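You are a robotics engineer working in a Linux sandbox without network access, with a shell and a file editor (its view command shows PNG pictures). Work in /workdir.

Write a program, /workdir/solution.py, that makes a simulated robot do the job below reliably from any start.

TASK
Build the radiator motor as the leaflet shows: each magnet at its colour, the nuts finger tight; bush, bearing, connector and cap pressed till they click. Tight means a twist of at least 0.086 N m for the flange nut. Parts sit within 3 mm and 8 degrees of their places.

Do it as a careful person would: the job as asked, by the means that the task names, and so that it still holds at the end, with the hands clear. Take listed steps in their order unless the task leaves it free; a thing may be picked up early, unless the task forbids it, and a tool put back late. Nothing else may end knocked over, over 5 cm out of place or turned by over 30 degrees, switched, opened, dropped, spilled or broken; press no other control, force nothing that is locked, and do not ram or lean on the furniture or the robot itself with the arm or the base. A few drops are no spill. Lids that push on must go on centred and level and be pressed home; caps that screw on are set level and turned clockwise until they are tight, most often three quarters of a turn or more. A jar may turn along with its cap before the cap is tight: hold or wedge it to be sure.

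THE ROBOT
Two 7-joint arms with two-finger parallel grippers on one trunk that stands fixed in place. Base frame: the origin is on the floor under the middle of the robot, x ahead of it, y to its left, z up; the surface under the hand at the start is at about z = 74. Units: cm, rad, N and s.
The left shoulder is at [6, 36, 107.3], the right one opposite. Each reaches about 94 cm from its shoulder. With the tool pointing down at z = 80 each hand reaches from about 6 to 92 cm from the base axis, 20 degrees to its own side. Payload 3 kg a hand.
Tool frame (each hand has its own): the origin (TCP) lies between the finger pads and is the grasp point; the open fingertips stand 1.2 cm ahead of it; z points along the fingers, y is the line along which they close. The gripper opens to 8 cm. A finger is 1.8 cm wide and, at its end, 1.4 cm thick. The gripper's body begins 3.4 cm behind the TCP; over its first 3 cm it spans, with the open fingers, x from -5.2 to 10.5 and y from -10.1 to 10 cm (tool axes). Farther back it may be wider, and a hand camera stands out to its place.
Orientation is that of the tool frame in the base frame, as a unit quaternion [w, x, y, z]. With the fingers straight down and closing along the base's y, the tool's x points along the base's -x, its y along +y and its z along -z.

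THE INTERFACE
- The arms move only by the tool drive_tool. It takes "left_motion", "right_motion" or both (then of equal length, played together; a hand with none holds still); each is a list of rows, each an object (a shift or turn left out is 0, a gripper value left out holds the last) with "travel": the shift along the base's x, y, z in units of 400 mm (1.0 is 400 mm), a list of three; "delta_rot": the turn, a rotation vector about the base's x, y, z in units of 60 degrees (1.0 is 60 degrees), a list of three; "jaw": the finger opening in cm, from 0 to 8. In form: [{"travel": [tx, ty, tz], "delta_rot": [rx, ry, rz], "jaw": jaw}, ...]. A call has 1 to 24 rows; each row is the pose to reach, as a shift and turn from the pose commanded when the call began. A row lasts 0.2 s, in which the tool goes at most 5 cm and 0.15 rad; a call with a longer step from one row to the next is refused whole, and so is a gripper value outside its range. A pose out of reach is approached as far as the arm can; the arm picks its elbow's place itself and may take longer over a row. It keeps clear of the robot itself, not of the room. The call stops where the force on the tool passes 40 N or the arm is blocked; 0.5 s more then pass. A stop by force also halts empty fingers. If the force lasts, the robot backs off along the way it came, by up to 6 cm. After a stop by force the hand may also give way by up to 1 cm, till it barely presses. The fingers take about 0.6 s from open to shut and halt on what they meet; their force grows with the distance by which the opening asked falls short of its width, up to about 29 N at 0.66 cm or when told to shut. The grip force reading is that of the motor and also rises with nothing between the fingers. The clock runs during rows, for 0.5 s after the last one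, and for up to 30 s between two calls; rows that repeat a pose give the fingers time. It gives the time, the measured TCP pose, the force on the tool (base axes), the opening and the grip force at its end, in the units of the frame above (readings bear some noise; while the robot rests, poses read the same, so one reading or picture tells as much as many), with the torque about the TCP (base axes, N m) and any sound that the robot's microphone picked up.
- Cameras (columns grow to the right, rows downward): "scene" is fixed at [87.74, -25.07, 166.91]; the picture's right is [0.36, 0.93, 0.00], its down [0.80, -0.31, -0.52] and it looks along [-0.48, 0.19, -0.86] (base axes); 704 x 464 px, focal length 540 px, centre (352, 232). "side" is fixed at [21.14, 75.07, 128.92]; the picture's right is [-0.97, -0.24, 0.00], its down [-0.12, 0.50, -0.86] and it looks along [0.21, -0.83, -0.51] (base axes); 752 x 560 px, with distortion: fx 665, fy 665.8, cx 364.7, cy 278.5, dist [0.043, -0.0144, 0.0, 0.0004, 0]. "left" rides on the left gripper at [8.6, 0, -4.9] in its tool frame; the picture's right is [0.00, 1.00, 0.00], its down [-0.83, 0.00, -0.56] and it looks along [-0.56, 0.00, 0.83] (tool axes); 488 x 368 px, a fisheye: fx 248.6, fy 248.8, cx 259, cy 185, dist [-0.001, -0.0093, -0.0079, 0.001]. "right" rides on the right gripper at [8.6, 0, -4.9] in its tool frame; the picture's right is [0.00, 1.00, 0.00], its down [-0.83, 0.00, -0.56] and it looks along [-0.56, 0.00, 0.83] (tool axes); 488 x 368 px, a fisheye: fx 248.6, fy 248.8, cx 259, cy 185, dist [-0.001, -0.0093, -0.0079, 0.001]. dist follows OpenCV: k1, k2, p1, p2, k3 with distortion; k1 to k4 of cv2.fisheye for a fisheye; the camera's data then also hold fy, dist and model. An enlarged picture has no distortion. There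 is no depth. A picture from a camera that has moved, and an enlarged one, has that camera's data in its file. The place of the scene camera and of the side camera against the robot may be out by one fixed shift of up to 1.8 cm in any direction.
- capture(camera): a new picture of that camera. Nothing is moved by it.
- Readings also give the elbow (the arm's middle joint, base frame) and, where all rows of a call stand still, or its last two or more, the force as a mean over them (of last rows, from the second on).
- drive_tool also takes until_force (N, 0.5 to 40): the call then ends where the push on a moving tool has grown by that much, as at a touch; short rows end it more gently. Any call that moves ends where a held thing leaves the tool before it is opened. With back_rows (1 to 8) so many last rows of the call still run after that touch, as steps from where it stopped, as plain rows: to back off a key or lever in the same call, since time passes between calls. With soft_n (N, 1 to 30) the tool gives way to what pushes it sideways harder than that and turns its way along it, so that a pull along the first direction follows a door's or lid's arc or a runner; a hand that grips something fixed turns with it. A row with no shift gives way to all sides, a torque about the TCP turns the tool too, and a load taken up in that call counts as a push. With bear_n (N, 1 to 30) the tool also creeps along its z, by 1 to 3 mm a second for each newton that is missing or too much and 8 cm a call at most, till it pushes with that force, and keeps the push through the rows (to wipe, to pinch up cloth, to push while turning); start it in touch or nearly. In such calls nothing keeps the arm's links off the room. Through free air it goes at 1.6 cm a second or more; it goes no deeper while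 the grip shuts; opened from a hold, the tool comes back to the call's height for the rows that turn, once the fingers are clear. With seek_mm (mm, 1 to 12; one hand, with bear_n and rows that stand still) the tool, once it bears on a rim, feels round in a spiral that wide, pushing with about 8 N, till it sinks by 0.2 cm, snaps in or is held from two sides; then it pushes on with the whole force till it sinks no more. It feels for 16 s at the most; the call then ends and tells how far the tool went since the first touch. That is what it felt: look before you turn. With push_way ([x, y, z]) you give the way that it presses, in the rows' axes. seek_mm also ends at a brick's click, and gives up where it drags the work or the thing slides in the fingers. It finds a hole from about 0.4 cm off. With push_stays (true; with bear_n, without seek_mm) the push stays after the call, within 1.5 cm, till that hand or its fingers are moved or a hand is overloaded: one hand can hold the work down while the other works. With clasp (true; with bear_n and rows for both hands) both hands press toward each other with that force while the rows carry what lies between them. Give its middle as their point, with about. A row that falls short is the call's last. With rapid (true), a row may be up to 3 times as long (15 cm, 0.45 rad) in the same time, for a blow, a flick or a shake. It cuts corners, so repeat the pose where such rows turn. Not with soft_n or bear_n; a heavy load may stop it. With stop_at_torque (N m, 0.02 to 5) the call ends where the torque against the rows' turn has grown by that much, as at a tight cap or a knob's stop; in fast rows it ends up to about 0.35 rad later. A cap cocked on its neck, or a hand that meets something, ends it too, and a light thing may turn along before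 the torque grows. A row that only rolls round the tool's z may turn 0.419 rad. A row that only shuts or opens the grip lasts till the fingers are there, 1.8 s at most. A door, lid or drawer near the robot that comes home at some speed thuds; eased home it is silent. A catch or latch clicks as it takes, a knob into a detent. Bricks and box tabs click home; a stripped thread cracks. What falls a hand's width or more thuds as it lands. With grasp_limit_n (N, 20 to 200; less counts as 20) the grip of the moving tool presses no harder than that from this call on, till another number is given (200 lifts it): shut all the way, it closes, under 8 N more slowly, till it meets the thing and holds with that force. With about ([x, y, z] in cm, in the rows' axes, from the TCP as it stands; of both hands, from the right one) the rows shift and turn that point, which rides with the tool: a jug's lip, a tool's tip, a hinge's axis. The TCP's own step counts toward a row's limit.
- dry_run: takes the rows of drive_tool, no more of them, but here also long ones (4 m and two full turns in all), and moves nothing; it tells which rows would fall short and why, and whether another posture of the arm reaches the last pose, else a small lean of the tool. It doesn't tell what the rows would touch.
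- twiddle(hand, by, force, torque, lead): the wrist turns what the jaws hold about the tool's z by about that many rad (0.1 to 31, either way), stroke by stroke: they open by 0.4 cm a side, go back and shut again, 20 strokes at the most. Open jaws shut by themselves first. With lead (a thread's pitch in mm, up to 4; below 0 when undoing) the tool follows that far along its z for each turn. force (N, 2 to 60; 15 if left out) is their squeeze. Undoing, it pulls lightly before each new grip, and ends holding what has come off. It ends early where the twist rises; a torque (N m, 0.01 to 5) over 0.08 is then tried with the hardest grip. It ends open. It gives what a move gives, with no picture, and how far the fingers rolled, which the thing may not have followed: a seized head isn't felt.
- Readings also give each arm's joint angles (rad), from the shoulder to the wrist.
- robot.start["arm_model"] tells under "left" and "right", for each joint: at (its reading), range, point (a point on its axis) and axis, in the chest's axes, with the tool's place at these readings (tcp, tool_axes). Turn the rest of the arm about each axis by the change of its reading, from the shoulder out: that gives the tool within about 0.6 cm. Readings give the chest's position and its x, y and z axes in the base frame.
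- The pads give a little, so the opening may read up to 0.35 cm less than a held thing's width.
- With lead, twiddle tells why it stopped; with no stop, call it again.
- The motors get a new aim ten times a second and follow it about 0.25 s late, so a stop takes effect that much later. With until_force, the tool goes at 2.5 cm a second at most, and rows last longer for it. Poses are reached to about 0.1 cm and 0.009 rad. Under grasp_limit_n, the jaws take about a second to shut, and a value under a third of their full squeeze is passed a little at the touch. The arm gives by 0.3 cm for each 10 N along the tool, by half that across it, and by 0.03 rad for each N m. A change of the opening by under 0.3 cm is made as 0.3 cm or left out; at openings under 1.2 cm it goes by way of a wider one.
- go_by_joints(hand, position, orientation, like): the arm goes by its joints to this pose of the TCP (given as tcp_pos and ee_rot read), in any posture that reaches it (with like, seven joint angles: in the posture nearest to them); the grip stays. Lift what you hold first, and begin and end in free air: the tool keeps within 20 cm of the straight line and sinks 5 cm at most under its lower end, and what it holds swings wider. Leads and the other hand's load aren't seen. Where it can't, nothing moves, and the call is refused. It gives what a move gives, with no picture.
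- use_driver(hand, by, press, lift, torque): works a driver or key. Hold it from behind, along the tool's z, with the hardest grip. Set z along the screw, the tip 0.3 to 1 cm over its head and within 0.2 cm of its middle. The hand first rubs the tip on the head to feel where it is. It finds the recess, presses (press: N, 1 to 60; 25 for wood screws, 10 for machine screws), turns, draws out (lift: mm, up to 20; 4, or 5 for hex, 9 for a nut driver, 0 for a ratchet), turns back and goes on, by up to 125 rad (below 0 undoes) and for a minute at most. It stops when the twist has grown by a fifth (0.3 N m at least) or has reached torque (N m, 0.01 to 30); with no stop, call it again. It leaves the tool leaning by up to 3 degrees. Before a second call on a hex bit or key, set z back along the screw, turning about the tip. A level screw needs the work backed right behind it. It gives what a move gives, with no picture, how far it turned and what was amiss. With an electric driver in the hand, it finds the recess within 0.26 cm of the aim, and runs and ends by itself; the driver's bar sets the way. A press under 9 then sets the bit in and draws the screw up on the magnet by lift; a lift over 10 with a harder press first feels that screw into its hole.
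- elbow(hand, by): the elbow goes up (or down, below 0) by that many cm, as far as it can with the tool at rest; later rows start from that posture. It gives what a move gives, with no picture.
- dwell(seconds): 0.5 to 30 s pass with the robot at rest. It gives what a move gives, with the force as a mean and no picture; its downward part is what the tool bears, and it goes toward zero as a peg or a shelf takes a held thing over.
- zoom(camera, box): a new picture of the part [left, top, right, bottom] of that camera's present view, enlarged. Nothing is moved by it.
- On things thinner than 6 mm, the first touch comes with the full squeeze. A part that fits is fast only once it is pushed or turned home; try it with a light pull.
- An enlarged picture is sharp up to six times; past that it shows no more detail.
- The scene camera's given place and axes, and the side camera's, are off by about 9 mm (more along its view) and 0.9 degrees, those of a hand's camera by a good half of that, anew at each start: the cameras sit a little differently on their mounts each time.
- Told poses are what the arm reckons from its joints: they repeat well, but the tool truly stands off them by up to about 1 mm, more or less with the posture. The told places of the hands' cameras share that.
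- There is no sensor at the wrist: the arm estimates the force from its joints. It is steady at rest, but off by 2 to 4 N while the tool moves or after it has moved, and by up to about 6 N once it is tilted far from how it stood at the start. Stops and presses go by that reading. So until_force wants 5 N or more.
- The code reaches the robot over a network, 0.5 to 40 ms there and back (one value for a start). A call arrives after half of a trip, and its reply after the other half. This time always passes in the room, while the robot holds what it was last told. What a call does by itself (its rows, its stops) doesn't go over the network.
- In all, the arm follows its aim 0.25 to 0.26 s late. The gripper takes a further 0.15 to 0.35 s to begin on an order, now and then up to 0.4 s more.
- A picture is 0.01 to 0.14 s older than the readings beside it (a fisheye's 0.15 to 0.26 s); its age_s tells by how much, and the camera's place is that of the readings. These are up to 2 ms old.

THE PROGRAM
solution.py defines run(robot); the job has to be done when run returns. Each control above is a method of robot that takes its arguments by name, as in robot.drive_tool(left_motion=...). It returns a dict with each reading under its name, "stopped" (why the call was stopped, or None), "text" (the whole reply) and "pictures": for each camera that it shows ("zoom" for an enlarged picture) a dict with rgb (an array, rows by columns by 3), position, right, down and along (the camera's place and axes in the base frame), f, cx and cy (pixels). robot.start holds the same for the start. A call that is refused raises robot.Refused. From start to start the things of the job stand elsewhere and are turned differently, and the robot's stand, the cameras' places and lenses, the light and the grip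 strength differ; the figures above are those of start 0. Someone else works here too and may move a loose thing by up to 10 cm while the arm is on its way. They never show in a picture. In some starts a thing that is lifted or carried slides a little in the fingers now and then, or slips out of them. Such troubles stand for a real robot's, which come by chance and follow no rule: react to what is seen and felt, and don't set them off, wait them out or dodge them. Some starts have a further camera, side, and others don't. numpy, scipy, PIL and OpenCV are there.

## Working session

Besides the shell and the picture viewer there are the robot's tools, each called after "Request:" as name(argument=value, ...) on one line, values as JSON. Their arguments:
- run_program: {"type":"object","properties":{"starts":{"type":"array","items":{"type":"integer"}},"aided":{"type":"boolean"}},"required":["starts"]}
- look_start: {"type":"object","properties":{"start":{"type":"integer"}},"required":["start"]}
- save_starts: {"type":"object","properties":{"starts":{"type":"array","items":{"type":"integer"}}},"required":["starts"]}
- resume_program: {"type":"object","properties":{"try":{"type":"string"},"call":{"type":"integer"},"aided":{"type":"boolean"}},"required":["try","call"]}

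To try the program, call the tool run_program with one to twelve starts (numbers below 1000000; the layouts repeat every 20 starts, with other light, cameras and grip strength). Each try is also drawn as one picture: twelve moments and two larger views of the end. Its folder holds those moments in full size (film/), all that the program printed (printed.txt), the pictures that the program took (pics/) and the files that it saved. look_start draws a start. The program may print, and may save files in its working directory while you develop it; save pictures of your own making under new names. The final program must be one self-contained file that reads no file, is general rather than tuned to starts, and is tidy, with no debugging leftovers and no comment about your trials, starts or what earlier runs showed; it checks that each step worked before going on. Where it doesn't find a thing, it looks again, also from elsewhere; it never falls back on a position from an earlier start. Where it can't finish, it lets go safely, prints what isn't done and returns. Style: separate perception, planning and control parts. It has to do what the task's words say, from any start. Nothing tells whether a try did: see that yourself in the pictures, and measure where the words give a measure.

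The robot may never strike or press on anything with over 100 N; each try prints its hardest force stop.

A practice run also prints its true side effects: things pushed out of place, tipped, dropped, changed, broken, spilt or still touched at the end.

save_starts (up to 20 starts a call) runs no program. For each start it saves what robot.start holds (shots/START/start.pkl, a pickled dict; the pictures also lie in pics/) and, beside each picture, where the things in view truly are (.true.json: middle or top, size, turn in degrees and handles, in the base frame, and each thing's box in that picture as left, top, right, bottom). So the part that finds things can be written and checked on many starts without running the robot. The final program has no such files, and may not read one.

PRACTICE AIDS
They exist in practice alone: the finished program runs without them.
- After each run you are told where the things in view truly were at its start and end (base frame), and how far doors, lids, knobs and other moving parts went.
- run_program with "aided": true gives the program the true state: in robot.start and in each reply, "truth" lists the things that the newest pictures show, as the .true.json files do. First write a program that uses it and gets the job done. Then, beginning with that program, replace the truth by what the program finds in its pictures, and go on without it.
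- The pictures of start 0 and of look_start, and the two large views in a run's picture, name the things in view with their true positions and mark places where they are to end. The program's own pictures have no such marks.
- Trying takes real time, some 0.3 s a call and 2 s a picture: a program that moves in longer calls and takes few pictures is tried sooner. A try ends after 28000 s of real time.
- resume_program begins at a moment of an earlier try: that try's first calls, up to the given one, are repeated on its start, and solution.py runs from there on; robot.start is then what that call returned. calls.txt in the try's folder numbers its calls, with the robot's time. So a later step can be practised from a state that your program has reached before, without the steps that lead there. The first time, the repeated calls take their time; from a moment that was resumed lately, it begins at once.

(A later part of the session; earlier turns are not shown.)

```bash
cd /workdir && cat src/c_fit.py src/d_know.py
```

```text
# =============================================================================
# Perception: pictures and the fitting of shapes to their edges
# =============================================================================

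CAMERA_LEAN = np.arctan2(0.5626, 0.8267)
MOUNT = pose((8.6, 0, -4.9), turn(-CAMERA_LEAN * Y) @ turn(np.pi / 2 * Z))


def told_camera(picture):
    axes = np.stack([picture["right"], picture["down"], picture["along"]], 1)
    return pose(picture["position"], Rotation.from_matrix(axes).as_matrix())


class View:
    """An enlarged picture of a hand camera, with the pose of the tool that carried it."""

    def __init__(self, picture, mount, opening, bias=(0, 0, 0)):
        self.rgb = np.asarray(picture["rgb"], np.float32)
        self.f, self.centre = picture["f"], vec(picture["cx"], picture["cy"]) - 0.5
        self.size = vec(*self.rgb.shape[1::-1])
        self.tool = shifted(told_camera(picture) @ inverse(MOUNT), bias)
        self.opening = opening
        self.set_mount(mount)
        self._slopes, self._maps = None, {}

    def set_mount(self, mount):
        self.camera = self.tool @ mount
        self.eye = self.camera[:3, 3]

    def pixels(self, local):
        return local[..., :2] / np.maximum(local[..., 2:], 1e-3) * self.f + self.centre

    def project(self, points):
        return self.pixels(apply(inverse(self.camera), points))

    def ray(self, pixels):
        xy = (np.asarray(pixels, float) - self.centre) / self.f
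        return unit(np.concatenate([xy, np.ones_like(xy[..., :1])], -1) @ self.camera[:3, :3].T)

    def on_level(self, pixels, z):
        rays = self.ray(pixels)
        return self.eye + rays * (z - self.eye[2]) / rays[..., 2:]

    def scale(self, point):
        """Pixels per cm at a point."""
        return self.f / max(apply(inverse(self.camera), point)[2], 1.0)

    def within(self, pixels, border=2):
        return ((pixels >= border) & (pixels <= self.size - 1 - border)).all(-1)

    def colours(self, points):
        return sample(self.rgb, self.project(points)[None])[0]

    @property
    def slopes(self):
        """Colour gradients along columns and rows, relative to the local brightness."""
        if self._slopes is None:
            smooth = cv2.GaussianBlur(self.rgb, (0, 0), 1.0)
            level = cv2.GaussianBlur(smooth.mean(2), (0, 0), 5)[..., None] + 30
            self._slopes = [cv2.Sobel(smooth, -1, dx, 1 - dx) / (8 * level) for dx in (1, 0)]
        return self._slopes

    def edge_maps(self, shrink):
        """How much of an edge there is in each of eight directions, in a picture so many times smaller."""
        if shrink not in self._maps:
            size, maps = tuple(int(round(s / shrink)) for s in self.size), []
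            for a in np.arange(8, dtype=np.float32) * np.float32(np.pi / 8):
                strength = saturated(edge_strength(*self.slopes, np.cos(a), np.sin(a))[1])
                strength = cv2.dilate(strength, np.ones((2 * int(shrink / 2) + 1,) * 2, np.uint8))
                small = cv2.GaussianBlur(cv2.resize(strength, size, interpolation=cv2.INTER_AREA), (0, 0), 0.7)
                maps.append(small - 0.7 * cv2.blur(small, (13, 13)))
            self._maps[shrink] = np.stack(maps)
        return self._maps[shrink]


def sample(image, pixels):
    pixels = pixels.astype(np.float32)
    return cv2.remap(image, pixels[..., 0], pixels[..., 1], cv2.INTER_LINEAR)


def edge_strength(gx, gy, nx, ny):
    across = np.linalg.norm(gx * nx + gy * ny, axis=-1)
    along = np.linalg.norm(gy * nx - gx * ny, axis=-1)
    return across, np.maximum(across - 1.5 * along, 0)


def saturated(strength):
    return strength ** 2 / (strength ** 2 + 0.022 ** 2)


def visible_edges(shape, T, view, others=()):
    """Edge points of the shape that the view shows: in shape axes, as pixels, and their pixel normals."""
    points, tangents = shape.edges(apply(inverse(T), view.eye))
    relative = inverse(view.camera) @ T
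    local = apply(relative, points)
    pixels = view.pixels(local)
    step = view.pixels(local + 0.01 * tangents @ relative[:3, :3].T) - pixels
    length = np.linalg.norm(step, axis=1) * local[:, 2] / (0.01 * view.f)
    keep = np.flatnonzero(view.within(pixels, 3) & (local[:, 2] > 1) & (length > 0.3))
    for other, place in [(shape, T), (fingers(view.opening), view.tool), (PALM, view.tool), *others]:
        if len(keep):
            back = inverse(place)
            keep = keep[~other.hides(apply(back @ T, points[keep]), apply(back, view.eye))]
    return points[keep], pixels[keep], unit(step[keep][:, ::-1] * (1, -1))


def edge_candidates(view, pixels, normals, reach):
    """Offsets and strengths of the picture's edges on the normal through each pixel."""
    steps = np.arange(-reach - 1, reach + 2)
    where = pixels[:, None] + steps[None, :, None] * normals[:, None]
    gx, gy = (sample(g, where) for g in view.slopes)
    across, clean = edge_strength(gx, gy, normals[:, None, :1], normals[:, None, 1:])
    before, at, after = across[:, :-2], across[:, 1:-1], across[:, 2:]
    strength = np.where((at > before) & (at >= after), saturated(clean[:, 1:-1]), 0)
    offsets = steps[1:-1] + np.clip(0.5 * (after - before) / (2 * at - before - after + 1e-9), -0.5, 0.5)
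    best = np.argsort(-strength * np.exp(-0.5 * (offsets / reach) ** 2), axis=1)[:, :5]
    return np.take_along_axis(offsets, best, 1), np.take_along_axis(strength, best, 1)


def align(views, shape, place, x, spread, slack, others=(), mounted=None):
    """Moves parameters x until the shape at place(x, k) lies on the edges of view k, for all views.

    spread says how far each parameter is expected to be from zero and slack how far (cm) the
    edges may be off to begin with; mounted(x), if given, is the camera mount to fit as well.
    """
    x = np.array(x, float)
    prior = np.diag(1 / np.square(spread))

    def relative(k, x):
        return inverse(views[k].tool @ mounted(x) if mounted else views[k].camera) @ place(x, k)

    for stage in (slack, max(slack / 3, 0.03), 0.02):
        rates, offsets, strengths, scales = [], [], [], []
        for k, view in enumerate(views):
            if mounted:
                view.set_mount(mounted(x))
            T = place(x, k)
            points, pixels, normals = visible_edges(shape, T, view, others)
            if not len(points):
                continue
            scale = view.scale(apply(T, shape.middle))
            found = edge_candidates(view, pixels, normals, int(max(4, 2 * stage * scale)))
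            moved = [view.pixels(apply(relative(k, x + 1e-4 * e), points)) for e in np.eye(len(x))]
            rates.append(np.stack([((m - pixels) * normals).sum(1) for m in moved], 1) / 1e-4)
            offsets.append(found[0])
            strengths.append(found[1])
            scales.append(np.full(len(points), scale))
        if not rates:
            break
        rates, offsets, strengths, scales = map(np.concatenate, (rates, offsets, strengths, scales))
        step = np.zeros(len(x))
        for width in np.geomspace(stage, stage / 3, 8):
            sigma = np.maximum(width * scales, 0.9)
            gap = offsets - (rates @ step)[:, None]
            weight = strengths * np.exp(-0.5 * (gap / sigma[:, None]) ** 2)
            total = weight.sum(1)
            aim = (weight * offsets).sum(1) / (total + 1e-9)
            weighted = rates * (total / (total + 0.2) / (2 * sigma) ** 2)[:, None]
            step = np.linalg.solve(weighted.T @ rates + prior, weighted.T @ aim - prior @ x)
        x += step
    return x


def edge_hits(view, shape, T, others=()):
    """How well the view confirms each of the shape's visible edge points, from 0 to 1."""
    points, pixels, normals = visible_edges(shape, T, view, others)
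    if not len(points):
        return np.zeros(0)
    sigma = max(1.0, 0.022 * view.scale(apply(T, shape.middle)))
    offsets, strengths = edge_candidates(view, pixels, normals, int(3 * sigma) + 1)
    return (strengths * np.exp(-0.5 * (offsets / sigma) ** 2)).max(1)


def edge_match(hits):
    return float(hits.sum() / (len(hits) + 5))


Fit = collections.namedtuple("Fit", "pose match evidence")


def fit(views, shape, T, shift=(1, 1, 1), twist=(0.3, 0.3, 0.3), slack=0.15, others=(), axes=None, play=0.04):
    """Refines pose T; returns it with the least share of edges that match in a view, and their weight of evidence.

    shift and twist give the expected error along and about the axes. Each view may be off by play
    across its line of sight, as the arm's reckoning is, and by more along it.
    """
    axes = np.eye(3) if axes is None else axes
    centre = pose(shape.middle)
    sights = [apply(T, shape.middle) - view.eye for view in views]
    frames = [turn_between(Z, sight) for sight in sights]
    spread = np.r_[shift, twist, np.ravel([(play, play, 0.015 * np.linalg.norm(s) / shape.radius) for s in sights])]
    free = np.flatnonzero(spread)

    def place(x, k=None):
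        full = np.zeros(len(spread))
        full[free] = x
        error = 0 if k is None else frames[k] @ full[6 + 3 * k:9 + 3 * k]
        return nudged(T @ centre, np.r_[axes @ full[:3] + error, axes @ full[3:6]]) @ inverse(centre)

    x = align(views, shape, place, np.zeros(len(free)), spread[free], slack, others)
    hits = [edge_hits(view, shape, place(x, k), others) for k, view in enumerate(views)]
    return Fit(place(x), min(edge_match(h) for h in hits), sum((h - 0.3).sum() for h in hits))


def search(view, shape, guesses, reach, others=(), grain=0.05):
    """Slides each guessed pose level by up to reach; returns (score, pose) pairs, best first."""
    scale = view.scale(apply(guesses[0], shape.middle))
    shrink = max(1.0, round(2 * grain * scale) / 2)
    maps = view.edge_maps(shrink)
    factor = view.size / maps.shape[:0:-1]
    radius = int(reach * scale / shrink) + 1
    maps = np.pad(maps, [(0, 0)] + [(radius + 1, radius + 1)] * 2)
    windows = np.lib.stride_tricks.sliding_window_view(maps, (2 * radius + 1,) * 2, (1, 2))
    found = []
    for T in guesses:
        _, pixels, normals = visible_edges(shape, T, view, others)
        if len(pixels) < 8:
            continue
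        pick = slice(None, None, len(pixels) // 260 + 1)
        cells = np.round((pixels[pick] + 0.5) / factor - 0.5).astype(int) + 1
        bins = np.round(np.arctan2(normals[pick, 1], normals[pick, 0]) / (np.pi / 8)).astype(int) % 8
        scores = windows[bins, cells[:, 1], cells[:, 0]].mean(0)
        row, column = np.unravel_index(scores.argmax(), scores.shape)
        middle = apply(T, shape.middle)
        target = view.on_level(view.project(middle) + (vec(column, row) - radius) * factor, middle[2])
        found.append((float(scores.max()), shifted(T, target - middle)))
    return ranked(found)


def best_fit(views, shape, guesses, reach, others=(), grain=0.05, tries=3, **options):
    """The best of the fits that start from the most promising guesses."""
    starts = [T for _, T in search(views[0], shape, guesses, reach, others, grain)[:tries]] or guesses[:1]
    return max((fit(views, shape, T, others=others, **options) for T in starts), key=lambda found: found.match)


# =============================================================================
# Perception: what is known about the bench
# =============================================================================

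COUNTS = {"red magnet": 2, "blue magnet": 2, "brush": 4, "nut": 4}  # of the others there is one each


def overturned(shape, T):
    """The pose in which a shape takes the same room as at T, but the other way up."""
    return T @ pose(2 * shape.middle[2] * Z) @ spin(np.pi, X)


class Thing:
    """A part as it was last seen, with the pictures that showed it."""

    def __init__(self, name, T, score=0.0, views=()):
        self.name, self.pose, self.score, self.views = name, T, score, list(views)
        self.kind = name.split()[-1]
        self.shape = SHAPES[self.kind]

    @property
    def middle(self):
        return apply(self.pose, self.shape.middle)

    @property
    def tilt(self):
        return angle_between(self.pose[:3, 2], Z)

    def righted(self):
        """The thing with its own z upward, if it is the same either way up."""
        if self.kind in REVERSIBLE and self.tilt > np.pi / 2:
            self.pose = overturned(self.shape, self.pose)
        return self


class Bench:
    """The housing, the parts built into it (in its frame), the leaflet and the things that lie about."""

    def __init__(self, housing, leaflet):
        self.housing, self.leaflet = housing, leaflet
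        self.built = [Thing("housing", pose())]
        self.loose = []
        self.puzzles = []  # places of things that stood out but were not recognised

    def unbuilt(self, name):
        """How many parts of that name are not built in yet."""
        return COUNTS.get(name, 1) - sum(thing.name == name for thing in self.built)

    def doubt_surplus(self):
        """Where more things go by a name than there can be, turns the least certain into puzzles."""
        for name in {thing.name for thing in self.loose}:
            namesakes = ranked((thing.score, thing) for thing in self.loose if thing.name == name)
            for _, thing in namesakes[self.unbuilt(name):]:
                self.loose.remove(thing)
                self.puzzles.append(thing.middle)

    def motor(self):
        return Group((thing.shape, thing.pose) for thing in self.built)

    def local(self, points):
        return apply(inverse(self.housing), points)

    def mat_depth(self, points):
        """How far points lie inside the mat's outline; negative outside."""
        x, y, _ = np.moveaxis(self.local(points), -1, 0)
        return np.min([x - MAT_X[0], MAT_X[1] - x, y - MAT_Y[0], MAT_Y[1] - y], axis=0)

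    def level(self, points):
        """The height of the mat or the table under points."""
        return self.housing[2, 3] - MAT_HEIGHT * (self.mat_depth(points) < 0)

    def on_motor(self, thing):
        points = self.local(apply(thing.pose, thing.shape.points))
        return flat_distance(thing.middle, self.housing[:3, 3]) < 7.5 and points[:, 2].min() > 0.2

    def ground(self):
        return [(TABLE, self.housing), (MAT, self.housing)]

    def fixtures(self):
        """What stays where it is, as (shape, pose) pairs."""
        return ([(thing.shape, self.housing @ thing.pose) for thing in self.built]
                + [(LEAFLET, self.leaflet), (CLOTH, self.housing), (WALL, self.housing)])

    def bodies(self, without=None):
        """Everything that stands on the table or beside it, as (shape, pose) pairs."""
        return self.fixtures() + [(thing.shape, thing.pose) for thing in self.loose if thing is not without]

    def near(self, point, reach, without=None):
        """The bodies that may come within reach of a point."""
        return [(shape, T) for shape, T in self.bodies(without)
                if flat_distance(apply(T, shape.middle), point) < reach + min(shape.radius, 9)]
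```

```bash
cd /workdir && cat src/e_find.py
```

```text
# =============================================================================
# Perception: the housing, the cameras' mounts and the leaflet
# =============================================================================

def pixel_grid(view, step):
    columns, rows = (np.arange(0, size - step + 1, step) + (step - 1) / 2 for size in view.size)
    return np.stack(np.meshgrid(columns, rows), -1)


def find_housing(view, level):
    """The housing's rough pose in an overview: the dark round thing whose edges fit best."""
    shape, grey = SHAPES["housing"], cv2.resize(view.rgb.mean(2), None, fx=0.5, fy=0.5, interpolation=cv2.INTER_AREA)
    places = view.on_level(pixel_grid(view, 2), level + 2)
    size = int(4 * view.scale(places[len(places) // 2, len(places) // 2]))
    darkness = 1 - cv2.blur(grey, (size, size)) / cv2.blur(grey, (int(2.5 * size),) * 2)
    darkness[(np.abs(places[..., 0] - 50) > 14) | (np.abs(places[..., 1]) > 22)] = 0
    fits = []
    for _, cell in peaks(darkness, size, 0.1)[:3]:
        guesses = [pose((*places[cell][:2], level), turn(a * DEG * Z)) for a in range(-12, 13, 3)]
        fits.append(best_fit([view], shape, guesses, 2.5, grain=0.1, shift=(1, 1, 0), twist=(0, 0, 0.05), slack=0.25))
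    found = max(fits, key=lambda found: found.match, default=None)
    return found.pose if found and found.match > 0.35 else None


def peaks(values, spacing, least):
    """(value, cell) of the local maxima above least, highest first."""
    tops = (values == ndimage.maximum_filter(values, max(int(spacing), 3))) & (values > least)
    labels, count = ndimage.label(tops, np.ones((3, 3)))
    return ranked((values[cell], cell) for cell in ndimage.maximum_position(values, labels, range(1, count + 1)))


def calibrate(views, rough, height_doubt=3.0):
    """The camera's true mount, the housing's pose and the worst match, from views of it from several sides."""
    shape = SHAPES["housing"]
    marks = np.array([p + z * Z for p in STUDS for z in (0, STUD_TOP)])
    seen = []
    for view in views:
        sight = unit(rough[:3, 3] - view.eye)
        guesses = [shifted(rough @ spin(a * DEG), d * sight) for a in (-2.5, 0, 2.5) for d in np.arange(-2.8, 2.9, 0.7)]
        found = best_fit([view], shape, guesses, 2.5, twist=(0.02, 0.02, 0.05), slack=0.25)
        if found.match > 0.45:
            seen.append((view, view.project(apply(found.pose, marks))))
    spread = np.r_[1, 1, 1, 0.02, 0.02, 0.02, 3, 3, height_doubt, 0.003, 0.003, 0.1]

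    def mounted(x):
        return nudged(MOUNT, x[:6])

    def place(x, k=None):
        return nudged(rough, x[6:12] if k is None else x[6:12] + x[12 + 6 * k:18 + 6 * k])

    def misfit(x):
        gaps = [view.pixels(apply(inverse(view.tool @ mounted(x)) @ place(x), marks)) - pixels
                for view, pixels in seen]
        return np.r_[np.ravel(gaps), x / spread]

    x = least_squares(misfit, np.zeros(12), loss="soft_l1", x_scale=spread).x
    play = np.tile([0.04] * 3 + [0.0012] * 3, len(views))
    x = align(views, shape, place, np.r_[x, 0 * play], np.r_[spread, play], 0.1, mounted=mounted)
    for view in views:
        view.set_mount(mounted(x))
    return mounted(x), place(x), min(edge_match(edge_hits(view, shape, place(x, k))) for k, view in enumerate(views))


def red_marks(views, housing):
    """The angles of the two marks on the housing's rim that are red, not blue."""
    def warmth(angle):
        spots = apply(housing, [4.96 * bearing(angle + d) + RIM * Z for d in np.linspace(-0.18, 0.18, 7)])
        colours = np.concatenate([view.colours(spots) for view in views]) + 8
        return np.log(colours[:, 0] / colours[:, 2]).mean()

    return sorted(QUARTERS, key=warmth)[2:]


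def find_leaflet(views, housing):
    guesses = [housing @ pose((17, 0, -MAT_HEIGHT / 2), turn(a * DEG * Z)) for a in np.arange(-15, 16, 1.5)]
    return best_fit(views, LEAFLET, guesses, 7, grain=0.2, tries=5, shift=(1, 1, 0), twist=(0, 0, 0.05), slack=0.5,
                    play=0.1)


# =============================================================================
# Perception: loose parts
# =============================================================================

# A tint is (log of red over blue, log of green over their mean); light and shade change it little.
MAT_TINT, TABLE_TINT, TINT_NOISE = vec(0.26, 0.042), vec(0.465, 0.062), vec(0.04, 0.013)


# Large, middling and small parts: the score from which one counts as seen, and for each part its colours,
# of which the first leads to it, and the least area (cm2) that this one covers.
LOOKS = (
    (0.28, {"armature": (("copper", "grey"), 9), "plate": (("beige",), 4), "shield": (("brass", "grey"), 14)}),
    (0.35, {"red magnet": (("red",), 1.6), "blue magnet": (("blue",), 1.4), "connector": (("yellow",), 1.0),
            "cap": (("grey",), 2.6), "stand": (("wood",), 3.5)}),
    (0.38, {"bearing": (("red", "grey"), 0.2), "bush": (("brass", "grey"), 0.4), "brush": (("grey", "copper"), 0.4),
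            "nut": (("grey",), 0.2), "spacer": (("grey",), 0.2)}),
)
COLOURS = {name: colours for _, looks in LOOKS for name, (colours, _) in looks.items()}
LARGE, SMALL = LOOKS[0][1], LOOKS[-1][1]
FULL = {"plate": 0.3}  # the share of such a part that stands out from the mat even in a glare
ON_SIDE, ON_END, OVER = turn(np.pi / 2 * X), turn(np.pi / 2 * Y), turn(np.pi * X)
LEVEL = np.eye(3)
# The ways in which a part can rest: its attitude, the turn after which it looks the same, and the step to try.
RESTS = {
    "bush": [(LEVEL, 1, 1), (ON_SIDE, 180, 15)],
    "spacer": [(LEVEL, 1, 1), (ON_SIDE, 180, 15)],
    "bearing": [(LEVEL, 1, 1), (ON_SIDE, 180, 15)],
    "stand": [(LEVEL, 1, 1)],
    "cap": [(LEVEL, 1, 1), (OVER, 1, 1), (ON_SIDE, 360, 15)],
    "nut": [(LEVEL, 60, 15), (OVER, 60, 15)] + [(turn(97 * DEG * X) @ turn(a * DEG * Z), 360, 15) for a in (0, 15, 30, 45)],
    "brush": [(LEVEL, 180, 12), (OVER, 180, 12), (ON_SIDE, 360, 12), (ON_END, 360, 15)],
    "connector": [(ON_END, 360, 12), (ON_SIDE, 360, 12), (LEVEL, 180, 12), (OVER, 180, 12)],
    "magnet": [(LEVEL, 360, 8), (ON_END, 180, 9), (ON_END.T, 180, 9)],
    "armature": [(LEVEL, 1, 1), (turn(22 * DEG * X), 360, 20)],
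    "plate": [(LEVEL, 360, 5)],
    "shield": [(LEVEL, 360, 4)],
}


def landed(shape, T, bench, eye):
    """T moved along the line of sight until the shape rests on the mat or the table."""
    for _ in range(2):
        points = apply(T, shape.points)
        sight = apply(T, shape.middle) - eye
        on_mat = bench.mat_depth(points) > 0.08
        T = shifted(T, sight / sight[2] * (bench.housing[2, 3] - MAT_HEIGHT * ~on_mat - points[:, 2]).max())
    return T


def resting_poses(kind, spot, bench, eye):
    """Lists of poses at a spot, one list for each way of resting, with how far their tilt is in doubt."""
    shape = SHAPES[kind]
    depth = bench.mat_depth(spot)
    outward = -unit([bench.mat_depth(spot + e) - bench.mat_depth(spot - e) for e in (0.1 * X, 0.1 * Y, 0 * Z)])
    on_edge = -shape.radius - 0.4 < depth < 0.9
    slopes = [(0,)] + ([(4, 8) if shape.radius > 4 else (13, 26, 39, 50)] if on_edge else [])
    for (R, period, step), tilts in itertools.product(RESTS[kind], slopes):
        attitudes = [turn(tilt * DEG * np.cross(Z, outward)) @ turn(a * DEG * Z) @ R
                     for tilt in tilts for a in range(0, period, step)]
        poses = [landed(shape, pose(spot - A @ shape.middle, A), bench, eye) for A in attitudes]
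        yield poses, 0.15 if tilts[0] else 0.06 if np.abs(R[2]).max() < 0.999 or R is not LEVEL else 0.0


def dot_evidence(view, T):
    """What a view says for or against a brush's copper dot being where pose T has it."""
    spots = apply(T, [(0, 0, 1.1), (0.6, 0, 1.04), (-0.6, 0, 1.04)])
    if unit(view.eye - spots[0]) @ T[:3, 2] < 0.3:
        return 0
    colours = view.colours(spots) + 8
    warmth = np.log(colours[:, 0] / colours[:, 2])
    return 60 * np.clip((warmth[0] - warmth[1:].max() - 0.25) / 0.2, -1, 1)


def locate(views, kind, spot, reach, bench, others=(), known=None):
    """The fit of a part near a spot that the views give most evidence for.

    The first view leads the search; a pose already known is kept unless another is clearly better.
    """
    shape, view = SHAPES[kind], views[0]
    grain = max(0.05, 0.015 * shape.radius)
    for _ in range(2):
        starts = ranked((score, T, doubt) for poses, doubt in resting_poses(kind, spot, bench, view.eye)
                        for score, T in search(view, shape, poses, reach, others, grain)[:6 if shape.radius > 6 else 2])
        spot, before = apply(starts[0][1], shape.middle) if starts else spot, spot
        if flat_distance(spot, before) * shape.radius < 0.15 * np.linalg.norm(spot - view.eye):
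            break  # near enough to the first spot for the perspective to have been right
    starts = [(0, landed(shape, T, bench, view.eye), doubt) for score, T, doubt in starts[:8] if score > 0.6 * starts[0][0]]
    if kind in ("brush", "connector"):
        starts += [(0, overturned(shape, T), doubt) for _, T, doubt in starts[:2]]
    if known is not None:
        starts.append((0.1, known, 0.0 if known[2, 2] > 0.99995 else 0.1))
    fits = []
    for favour, T, doubt in starts:
        found = fit(views, shape, T, (1, 1, 0.05 + doubt), (doubt, doubt, 0.3), 3 * grain, others)
        dots = sum(dot_evidence(v, found.pose) for v in views) if kind == "brush" else 0
        fits.append((found.evidence + abs(found.evidence) * (favour - 0.5 * doubt) + dots, found))
    return ranked(fits)[0][1] if fits else None


def blurred(image, sigma):
    """A wide Gaussian blur, done on a smaller copy."""
    factor = min(1.0, 2 / sigma)
    small = cv2.resize(image, None, fx=factor, fy=factor, interpolation=cv2.INTER_AREA)
    small = cv2.GaussianBlur(small, (0, 0), sigma * factor, borderType=cv2.BORDER_CONSTANT)
    return cv2.resize(small, image.shape[1::-1])


def disc(radius):
    return cv2.getStructuringElement(cv2.MORPH_ELLIPSE, (2 * int(round(radius)) + 1,) * 2)


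def grown(mask, radius):
    """The mask made wider by so many cells, or narrower if that is negative."""
    return (cv2.dilate if radius > 0 else cv2.erode)(mask.astype(np.uint8), disc(abs(radius))) > 0


class Scan:
    """A view, at half its resolution, split into bare ground and what stands out from it."""

    def __init__(self, view, bench):
        self.view, self.bench = view, bench
        self.rays = view.ray(pixel_grid(view, 2))
        drop = np.minimum(self.rays[..., 2:], -0.05)
        top, self.places = (view.eye + self.rays * (bench.housing[2, 3] - d - view.eye[2]) / drop for d in (0, MAT_HEIGHT))
        self.scale = view.scale(top[len(top) // 2, len(top) // 2]) / 2
        self.spread = (self.scale * (top - view.eye) @ view.camera[:3, 2] * 2 / view.f) ** 2
        x, y, _ = np.moveaxis(bench.local(self.places), -1, 0)
        self.open = (x > TABLE_FRONT + 0.3) & (x < 45) & (y > TABLE_RIGHT + 0.6) & (y < 70) & (self.rays[..., 2] < -0.3)
        self.hide(bench.fixtures()[:-1] + [(fingers(view.opening), view.tool), (PALM, view.tool)], 0.35)
        small = cv2.resize(view.rgb, self.open.shape[::-1], interpolation=cv2.INTER_AREA)
        red, green, blue = np.moveaxis(np.log(cv2.GaussianBlur(small, (0, 0), max(0.6, 0.03 * self.scale)) + 8), -1, 0)
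        self.tint = np.stack([red - blue, green - (red + blue) / 2], -1)
        oddness = self.balance(np.maximum(bench.mat_depth(top), bench.mat_depth(self.places)))
        self.odd = grown(grown(oddness > 3, -0.09 * self.scale), 0.09 * self.scale)
        warm, green = np.moveaxis(self.tint, -1, 0)
        x, y, _ = np.moveaxis(bench.local(top), -1, 0)
        label = (x > LABEL_X[0] - 0.25) & (x < LABEL_X[1] + 0.25) & (np.abs(y) < LABEL_HALF + 0.3)
        paper = label & (warm > 0.06) & (warm < 0.3)
        self.open &= ~grown(grown(paper, 0.25 * self.scale), -0.2 * self.scale)
        gold = green - 0.1 * warm - 0.017
        self.colours = {
            "grey": (warm < 0.2) & (warm > -0.4) & (np.abs(green) < 0.1) & (oddness > 2), "blue": warm < -0.35,
            "red": (green < -0.1) & (warm > 0.25), "copper": (warm > 0.6) & (np.abs(green + 0.03) < 0.12),
            "beige": (gold > 0.017) & (oddness > 2), "brass": gold > 0.045, "yellow": gold > 0.15,
            "wood": (warm > 0.36) & (np.abs(gold) < 0.035) & (oddness > 2.5)}

    def balance(self, mat_depth):
        """Takes the light's colour out of the tints; returns how unlike the ground each cell is."""
        step = TABLE_TINT - MAT_TINT
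        for sigma, tolerance in ((50, 3), (50, 2), (4, 2), (2.5, 1.5), (0, 0)):
            share = np.clip((self.tint - MAT_TINT)[..., 0] / step[0], mat_depth < -0.3, mat_depth < 0.4)
            rest = self.tint - MAT_TINT - share[..., None] * step
            oddness = np.linalg.norm(rest / TINT_NOISE, axis=-1)
            if sigma:
                weight = self.open * np.exp(-0.5 * (oddness / tolerance) ** 2)
                sums = blurred(np.dstack([weight, weight[..., None] * rest]), min(sigma * self.scale, 200))
                self.tint = self.tint - sums[..., 1:] / (sums[..., :1] + 0.02)
        return oddness

    def silhouette(self, shape, T):
        mask = np.zeros(self.rays.shape[:2], bool)
        middle = apply(T, shape.middle) - self.view.eye
        distance = np.linalg.norm(middle)
        near = self.rays @ middle > np.sqrt(max(distance ** 2 - shape.radius ** 2, 0))
        if near.any():
            back = inverse(T)
            far = self.view.eye + (distance + shape.radius) * self.rays[near]
            mask[near] = shape.hides(apply(back, far), apply(back, self.view.eye))
        return mask

    def hide(self, bodies, margin):
        for shape, T in bodies:
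            mask = self.silhouette(shape, T)
            if mask.any():
                self.open &= ~ndimage.binary_fill_holes(grown(mask, margin * self.scale))

    def cover(self, thing):
        """The share of a thing that is in plain view, and how well its colours fill that and nothing around it."""
        inside = self.silhouette(thing.shape, thing.pose)
        coloured = np.any([self.colours[colour] for colour in COLOURS[thing.name]], axis=0) & self.open
        around = grown(inside, 0.45 * self.scale) & ~grown(inside, 0.2 * self.scale)
        shown = (inside & self.open).sum()
        framed = self.view.within(self.view.project(apply(thing.pose, thing.shape.points))).mean()
        fill = (inside & coloured).sum() / (shown + 2 * (around & coloured).sum() + 1)
        return framed ** 6 * shown / (inside.sum() + 1), min(fill / FULL.get(thing.name, 1), 1)

    def rate(self, name, found):
        """The thing at a fitted pose, scored by its edges and colours."""
        thing = Thing(name, found.pose, views=[self.view])
        share, fill = self.cover(thing)
        thing.score = found.match * fill * min(share / 0.45, 1)
        return thing

    def seeds(self, name, least, zone):
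        """Places within the zone where there is enough of a part's leading colour."""
        shape = SHAPES[name.split()[-1]]
        sigma = 0.7 * shape.radius
        cells = self.colours[COLOURS[name][0]] & self.open
        area = blurred(cells * self.spread, sigma * self.scale) * 2 * np.pi * sigma ** 2
        for _, cell in peaks(area, 2 * sigma * self.scale, least):
            if zone[cell]:
                height = self.bench.level(self.places[cell]) + shape.middle[2]
                yield self.view.eye + self.rays[cell] * (height - self.view.eye[2]) / self.rays[cell][2]

    def refutes(self, thing):
        """Whether the view shows that a thing is no longer in its place."""
        share, fill = self.cover(thing)
        if share > 0.5 and thing.name in LARGE:
            others = self.bench.near(thing.middle, 10, thing)
            return fit([self.view], thing.shape, thing.pose, (0.3, 0.3, 0.1), (0.02, 0.02, 0.05), 0.3, others).match < 0.33
        return share > 0.5 and fill < 0.25

    def missing(self, things):
        """Those of the known things that are gone; the others are taken out of the picture."""
        gone = []
        for thing in sorted(things, key=lambda thing: np.linalg.norm(thing.middle - self.view.eye)):
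            if self.refutes(thing):
                gone.append(thing)
            else:
                self.hide([(thing.shape, thing.pose)], 0.4)
        return gone

    def recognise(self, zone, sizes=LOOKS):
        """The parts that lie in a zone of the picture. Of rival names, one that is still lacking is preferred."""
        things = []
        for sure, looks in sizes:
            tried, rivals = collections.defaultdict(list), []
            while True:
                others = [(thing.shape, thing.pose) for thing in things] + [(SHAPES["housing"], self.bench.housing)]
                for name, (_, least) in looks.items():
                    kind = name.split()[-1]
                    reach = 0.5 + 0.35 * SHAPES[kind].radius
                    for spot in itertools.islice(self.seeds(name, least, zone), 5 if self.bench.unbuilt(name) else 0):
                        if all(flat_distance(spot, other) > reach / 2 for other in tried[name]):
                            tried[name].append(spot)
                            found = locate([self.view], kind, spot, reach, self.bench, others)
                            rivals += [(name, found)] if found else []
                rated = ranked((self.rate(*rival).score, rival) for rival in rivals)
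                note_rivals([self.rate(*rival) for rival in rivals])
                rivals = [rival for score, rival in rated if score > sure / 2]
                known = collections.Counter(thing.name for thing in self.bench.loose + things)
                likely = ranked((score * (1 if known[name] < self.bench.unbuilt(name) else 0.8), k)
                                for k, (score, (name, _)) in enumerate(rated) if score >= sure)
                if not likely:
                    break
                things.append(self.rate(*rivals.pop(likely[0][1])))
                self.hide([(things[-1].shape, things[-1].pose)], 0.25)
        return things

    def blobs(self):
        """(place, reach) of the patches that nothing known accounts for, largest first."""
        odd = grown(self.odd & self.open, 0.5 * self.scale)
        labels, count = ndimage.label(odd)
        found = []
        for k in range(1, count + 1):
            cells = (labels == k) & self.odd & self.open
            if cells.sum() > 0.45 * self.scale ** 2:
                places = self.view.on_level(2 * np.argwhere(cells)[:, ::-1] + 0.5, self.bench.housing[2, 3])
                middle = (places.min(0) + places.max(0)) / 2
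                found.append((cells.sum(), middle, np.linalg.norm(places - middle, axis=1).max()))
        return [blob[1:] for blob in ranked(found)]

    def zone(self, place, reach):
        """The cells that see the mat's level within reach of a place."""
        drop = (place[2] - self.view.eye[2]) / np.minimum(self.rays[..., 2:], -0.05)
        return np.linalg.norm(self.view.eye + self.rays * drop - place, axis=-1) < reach


# =============================================================================
# Perception: parts in the hand and in the motor
# =============================================================================

def fit_held(view, shape, inside, others):
    """The fit of a held part whose pose in the tool frame was inside, unless it has clearly slid from there."""
    def fitted(T):
        return fit([view], shape, T, (0.1, 0.1, 0.08), (0.03, 0.06, 0.05), 0.12, others, view.tool[:3, :3], 0.01)

    slides = itertools.product((-0.6, -0.3, 0, 0.3, 0.6), (-0.25, 0.1, 0.45, 0.8), (-13, 0, 13))
    slid = max((fitted(view.tool @ pose((x, 0, z)) @ spin(a * DEG, Y) @ inside) for x, z, a in slides),
               key=lambda found: found.evidence)
    found = fitted(view.tool @ inside)
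    return fitted(slid.pose) if slid.evidence > 1.25 * found.evidence + 5 else found


def fit_motor(view, bench, others):
    return fit([view], bench.motor(), bench.housing, (0.15, 0.15, 0.1), (0.005, 0.005, 0.01), 0.12, others, play=0.005)


def fit_seated(view, kind, seat, others):
    """The fit of a part that was let go at a seat, and may have stayed above it."""
    angles = np.arange(0, 60, 15) * DEG if kind == "nut" else [0]
    fits = [fit([view], SHAPES[kind], shifted(seat @ spin(a), z * Z), (0.08, 0.08, 0.15), (0.04, 0.04, 0.1), 0.12,
                others, play=0.005) for z in (0, 0.3, 0.6, 0.95) for a in angles]
    return max(fits, key=lambda found: found.match)


def fit_perched(views, kind, T, others):
    """The fit of a part that lies on the motor in any way near pose T."""
    shape, tilt = SHAPES[kind], 0.5 / SHAPES[kind].radius
    guesses = [nudged(T, np.r_[0, 0, z, tilt * axis]) for z in (0, 0.5) for axis in (0 * X, X, -X, Y, -Y)]
    starts = [guess for _, guess in search(views[0], shape, guesses, 1.2, others)[:4]] + [T]
    return max((fit(views, shape, start, (0.3, 0.3, 0.3), (0.15, 0.15, 0.15), 0.2, others) for start in starts),
               key=lambda found: found.evidence)


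def sits(found, seat):
    """Whether a fit shows a part in its seat."""
    offset = inverse(seat) @ found.pose
    return found.match > 0.3 and np.abs(offset[:3, 3]).max() < 0.27 and offset[2, 2] > np.cos(7 * DEG)
```

```bash
cd /workdir && sed -n 1,300p src/f_plan.py
```

```text
# =============================================================================
# Planning: tool attitudes, reach, clearance and paths
# =============================================================================

DOWN = np.diag([-1.0, 1.0, -1.0])
SHOULDERS = {sign: vec(6, 36 * sign, 107.3) for sign in (1, -1)}
NEAREST, ROOMY, FARTHEST = 22.5, 27.0, 70.5  # the wrist's least, easy and greatest distance from the shoulder
CRUISE = 12  # the TCP's least height over the mat while it crosses the bench
WIDE_OPEN = 8.0


def attitude(yaw, lean=0.0, roll=0.0):
    """The tool pointing down, turned by yaw; a positive lean lifts the camera's side."""
    return turn(yaw * Z) @ turn(lean * Y) @ turn(roll * X) @ DOWN


def easy_yaw(position, sign):
    """The yaw at which the last joint of the left (sign 1) or right (-1) arm is at mid range."""
    return heading(position - SHOULDERS[sign]) - sign * 45 * DEG


def wrist_angles(T, sign):
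    """Yaw, lean and roll of a tool pose, with the yaw unwound as the last joint has it."""
    R, middle = T[:3, :3] @ DOWN, easy_yaw(T[:3, 3], sign)
    return vec(middle + wrap(heading(R[:, 0]) - middle), np.arctan2(-R[2, 0], np.hypot(*R[:2, 0])),
               np.arctan2(R[2, 1], R[2, 2]))


def strain(tool, sign):
    """How far towards its end stop the last joint is turned, from 0 to about 1."""
    return abs(wrist_angles(tool, sign)[0] - easy_yaw(tool[:3, 3], sign)) / (160 * DEG)


def wrist(tool, sign):
    """The wrist's pose when the elbow is up."""
    up, behind = -tool[:3, 2], apply(tool, -20.7 * Z)
    left = unit(np.cross(up, behind - SHOULDERS[sign]))
    ahead = np.cross(left, up)
    return pose(behind - 8.8 * ahead, np.stack([ahead, left, up], 1))


def stretch(tool, sign):
    """The wrist's distance from the shoulder."""
    return np.linalg.norm(wrist(tool, sign)[:3, 3] - SHOULDERS[sign])


def in_reach(tool, sign, least=NEAREST):
    return least <= stretch(tool, sign) <= FARTHEST and strain(tool, sign) < 0.93 and tool[2, 2] < -0.3


def unfolded(tool, sign, least=NEAREST - 0.5):
    """The tool pose, pushed out level as far as the wrist is too near the shoulder."""
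    span = wrist(tool, sign)[:3, 3] - SHOULDERS[sign]
    missing = np.sqrt(max(least ** 2 - span[2] ** 2, 0)) - np.hypot(*span[:2])
    return shifted(tool, max(missing, 0) * bearing(heading(span)))


def straight_line(start, target, sign, step, turn_step=0.13, ease=False):
    a, b = wrist_angles(start, sign), wrist_angles(target, sign)
    shift = (target - start)[:3, 3]
    count = int(np.ceil(max(np.linalg.norm(shift) / step, np.linalg.norm(b - a) / turn_step, 1)))
    shares = list(np.arange(1, count + 1) / count)
    if ease and np.linalg.norm(shift) / count > 1:
        shares = [0.4 / count] + shares[:-1] + [1 - 0.35 / count, 1]
    return [pose(start[:3, 3] + s * shift, attitude(*(a + s * (b - a)))) for s in shares]


def path(waypoints, sign, step=4.3):
    """The poses, one to a row, that lead through the waypoints in straight legs bent round the shoulder."""
    poses = [waypoints[0]]
    for start, target in zip(waypoints, waypoints[1:]):
        if not np.allclose(start, target, atol=1e-3):
            least = np.clip(min(stretch(start, sign), stretch(target, sign)) - 0.2, NEAREST - 0.5, ROOMY)
            for T in straight_line(start, target, sign, step, ease=True):
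                poses += straight_line(poses[-1], unfolded(T, sign, least), sign, 4.8, 0.14)
    return poses[1:]


class Space:
    """Obstacles, and the room that they leave to one arm's hand."""

    def __init__(self, bodies, sign):
        self.bodies = [(shape, inverse(T), apply(T, shape.points), apply(T, shape.middle)) for shape, T in bodies]
        self.sign = sign

    def gap(self, shape, T, limit):
        """The distance between the obstacles and a shape at T, if less than limit."""
        points, centre = apply(T, shape.points), apply(T, shape.middle)
        for other, back, corners, middle in self.bodies:
            if np.linalg.norm(middle - centre) > other.radius + shape.radius + limit:
                continue
            near = points[np.linalg.norm(points - middle, axis=1) < other.radius + limit]
            if len(near):
                limit = min(limit, other.distance(apply(back, near)).min())
            near = corners[np.linalg.norm(corners - centre, axis=1) < shape.radius + limit]
            if len(near):
                limit = min(limit, shape.distance(apply(inverse(T), near)).min())
        return limit

    def distance(self, point):
        return min(shape.distance(apply(back, point)[None])[0] for shape, back, _, _ in self.bodies)

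    def room(self, tool, opening, limit=0.6):
        """The least of the gaps at the fingers and, less a margin, at the hand's body and the wrist."""
        limit = self.gap(WRIST[self.sign], wrist(tool, self.sign), limit + 1) - 1
        limit = self.gap(HAND, tool, limit + 0.4) - 0.4
        return self.gap(fingers(opening), tool, limit)

    def hides(self, points, eye):
        return np.any([shape.hides(apply(back, points), apply(back, eye)) for shape, back, _, _ in self.bodies], axis=0)


def route(start, target, opening, space, floor):
    """Three lists of poses clear of the obstacles: up, across at height floor or more, and down to the target."""
    def clear(waypoints):
        """Whether the hand has room all the way, once it is out of a tight place at the start."""
        had, last = space.room(waypoints[0], opening), space.room(waypoints[-1], opening)
        for T in path(waypoints, space.sign, 3):
            room = space.room(T, opening)
            if room < min(had, max(last, 0.07), 0.5) - 0.05:
                return False
            had = max(had, room)
        return True

    def ramp(T, z):
        """From T straight up to height z, on the way slanting outwards if there is room to unfold the arm."""
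        top = shifted(T, max(z - T[2, 3], 0) * Z)
        slant = [shifted(T, min((top - T)[2, 3], 3) * Z), unfolded(top, space.sign, ROOMY)]
        if stretch(top, space.sign) < ROOMY - 0.5 and clear(slant):
            return [unfolded(slant[0], space.sign), slant[1]]
        return [unfolded(top, space.sign)]

    for height, pull in ((0, 0), (0, 8), (6, 8), (12, 12), (20, 14)):
        z = max(floor + height, min(start[2, 3], target[2, 3]))
        up, down = ramp(start, z), ramp(target, z)[::-1]
        across = [up.pop(), down.pop(0)]
        if pull:
            across[1:1] = [shifted(T, -pull * X * (T[0, 3] > 45)) for T in across]
        if clear(across):
            return (path([start] + up + across[:1], space.sign), across[:1] + path(across, space.sign),
                    path(across[-1:] + down + [target], space.sign))
    return None


class Linkage:
    """An arm's joints. They follow the tool by the least motion, so the elbow drifts and has to be swung back."""

    ELBOW_BULK = 15.5
    RESERVE = vec(0.07, 0.07, 0.07, -0.01, 0.07, 0.03, 0.07)  # kept from the joints' stops
    # The third joint rolls the upper arm. The further it is turned, the harder the elbow's way is to foresee.
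    MOST_ROLL, ROLLS = 1.1, (0, 0.35, -0.35, 0.7, -0.7, 1.0, -1.0)

    def __init__(self, model, chest, sign):
        self.joints = list(zip(np.array(model["point"]), unit(np.array(model["axis"])), model["at"]))
        self.low, self.high = np.transpose(model["range"])
        self.chest, self.tool, self.sign = chest, pose(model["tcp"], np.transpose(model["tool_axes"])), sign

    def frames(self, angles):
        """The tool's pose, a point on each joint's axis, and these axes."""
        T, points, axes = self.chest, [], []
        for (point, axis, zero), angle in zip(self.joints, angles):
            points.append(apply(T, point))
            axes.append(T[:3, :3] @ axis)
            R = turn((angle - zero) * axis)
            T = T @ pose(point - R @ point, R)
        return T @ self.tool, np.array(points), np.array(axes)

    def solve(self, angles, tool, roll=None):
        """The posture in which the tool arrives at a pose close by, with the upper arm at that roll if given."""
        free = np.ones(7)
        if roll is not None:
            angles, free[2] = angles + (roll - angles[2]) * vec(-1, 0, 1, 0, 0, 0, 0), 0
        for _ in range(40):
            T, points, axes = self.frames(angles)
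            error = np.r_[(tool - T)[:3, 3] / 20, turn_of(tool[:3, :3] @ T[:3, :3].T)]
            if np.abs(error).max() < 0.004:
                return angles
            rates = np.vstack([np.cross(axes, T[:3, 3] - points).T / 20, axes.T]) * free
            step = rates.T @ np.linalg.solve(rates @ rates.T + 1e-5 * np.eye(6), error)
            angles = angles + step * min(1, 0.12 / np.abs(step).max())
            free *= (self.low < angles) & (angles < self.high)
            angles = np.clip(angles, self.low, self.high)
        return None

    def leeway(self, angles, space):
        """How far the joints (times 20 cm) are from their limits, and elbow and wrist from the obstacles."""
        tool, points, _ = self.frames(angles)
        up = -tool[:3, 2]
        left = unit(np.cross(up, points[6] - points[4]))
        stops = np.minimum(angles - self.low, self.high - angles) - self.RESERVE
        wrist_pose = pose(points[4], np.stack([np.cross(left, up), left, up], 1))
        return np.r_[20 * stops, 20 * (self.MOST_ROLL - abs(angles[2])), space.distance(points[3]) - self.ELBOW_BULK,
                     space.gap(WRIST[self.sign], wrist_pose, 1)]

    def track(self, angles, poses, space, had, slack=0.4):
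        """The postures from this one on along the poses, while no leeway gets tight and less than it has been."""
        postures = []
        for tool in [*poses, None]:
            leeway = None if angles is None else self.leeway(angles, space)
            if leeway is None or (leeway < np.minimum(had, 0.6) - slack).any():
                break
            postures.append(angles)
            angles, had = None if tool is None else self.solve(angles, tool), np.maximum(had, leeway)
        return postures

    def rise(self, angles, poses, space, urgent):
        """The posture at the top of the leg up, or None. That leg leaves no choice, so the limits are eased."""
        slack = np.r_[[2.1] * 7, 14 if urgent else 5, 2.1, 2.1]
        postures = self.track(angles, poses, space, self.leeway(angles, space), slack)
        return postures[-1] if len(postures) > len(poses) else None

    def swings(self, angles, roll):
        """Postures that take the upper arm to a roll while the tool stays near its place; None if there are none."""
        tool, postures = self.frames(angles)[0], [angles]
        for value in np.linspace(angles[2], roll, int(abs(roll - angles[2]) / 0.75) + 2)[1:]:
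            posture = self.solve(postures[-1], tool, value)
            if posture is None or np.linalg.norm((self.frames((postures[-1] + posture) / 2)[0] - tool)[:3, 3]) > 1.5:
                return None
            postures.append(posture)
        return postures[1:]

    def stages(self, angles, across, down, space):
        """The leg across as (postures to take first, poses) pairs that keep the whole arm clear.

        Returned with the posture at the end of the leg down, or None if swings of the elbow are not enough.
        """
        stages = []
        for _ in range(5):
            options, had = [], self.leeway(angles, space)
            for roll in (None, *self.ROLLS):
                swings = [] if roll is None else self.swings(angles, roll)
                postures = swings is not None and self.track([angles, *swings][-1], across[1:] + down, space, had)
                if postures:
                    complete, drift = len(postures) == len(across + down), max(abs(postures[-1][2]) - 0.4, 0)
                    merit = 50 * complete + 2 * len(postures) - 10 * drift - 1.5 * len(swings)
                    options.append((merit, swings, complete, postures))
                    if complete and drift < 0.15:
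                        break
            _, swings, complete, postures = ranked(options)[0]
            last = len(across) - 1 if complete else min(len(postures) - 3, len(across) - 1)
            stages.append((swings, across[:last + 1]))
            if complete:
                return stages, postures[-1]
            if last < 1:
                break
            angles, across = postures[last], across[last:]
        return None

    def leap(self, angles, across, down, space):
        """Like stages, but in one move of the joints, on which the wrist may flip."""
        start, tool = across[0], across[-1]
        swivel = -self.sign * heading(tool[:3, 3] - SHOULDERS[self.sign])
        twist = self.sign * (wrist_angles(tool, self.sign)[0] - easy_yaw(tool[:3, 3], self.sign)) - 45 * DEG
        least = np.minimum(self.leeway(angles, space), 0.6) - 0.4
        for roll, (aside, bend) in itertools.product(self.ROLLS[:5], ((0, 0.8), (0, -0.4), (1.3, 0.6), (-1.3, 0.6))):
            posture = self.solve(vec(swivel, 0.3, 0, 2.3, aside, bend, twist - aside), tool, roll)
            postures = self.track(posture, down, space, 1)
            if len(postures) > len(down):
                for share in np.linspace(0.05, 0.95, 13):
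                    between = angles + share * (posture - angles)
                    T = self.frames(between)[0]
                    stray = (T - start - share * (tool - start))[:3, 3]
                    if (stray[2] < -2 or np.linalg.norm(stray) > 16 or (self.leeway(between, space) < least).any()
                            or space.room(T, WIDE_OPEN, 3) < 3):
                        break
                else:
                    return [([posture], [tool])], postures[-1]
        return None


def viewpoint(point, distance, yaw, lean, dip=0.0):
    """The tool pose whose camera sees the point from that distance, dip above the picture's middle."""
    R = attitude(yaw, lean)
    sight = R @ turn(-(CAMERA_LEAN - dip) * Y) @ Z
    return pose(point - distance * sight - R @ MOUNT[:3, 3], R)


def lookouts(point, distance, yaw, space, floor):
    """Tool poses from which the camera looks down on a point; those nearest to the wish, with a free view, first."""
    options = [(-abs(turned) / 60 - abs(lean - 28) / 20 - extra / 5, viewpoint(point, distance + extra, yaw + turned * DEG, lean * DEG, 3 * DEG))
               for turned in range(-150, 181, 30) for lean in (28, 16, 4, -8, 42) for extra in (0, 4, 10)]
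    marks, hidden = point + vec((0, 0, 1), (1.5, 0, 1), (-1.5, 0, 1), (0, 1.5, 1), (0, -1.5, 1)), []
    for _, tool in ranked(options):
        if tool[2, 3] >= floor and in_reach(tool, space.sign, ROOMY) and space.room(tool, WIDE_OPEN) >= 0.6:
            if not space.hides(marks, apply(tool, MOUNT[:3, 3])).any():
                yield tool
            elif len(hidden) < 25:
                hidden.append(tool)
            else:
                break
    yield from hidden


# =============================================================================
# Planning: seats and grips
# =============================================================================

class Grip:
```

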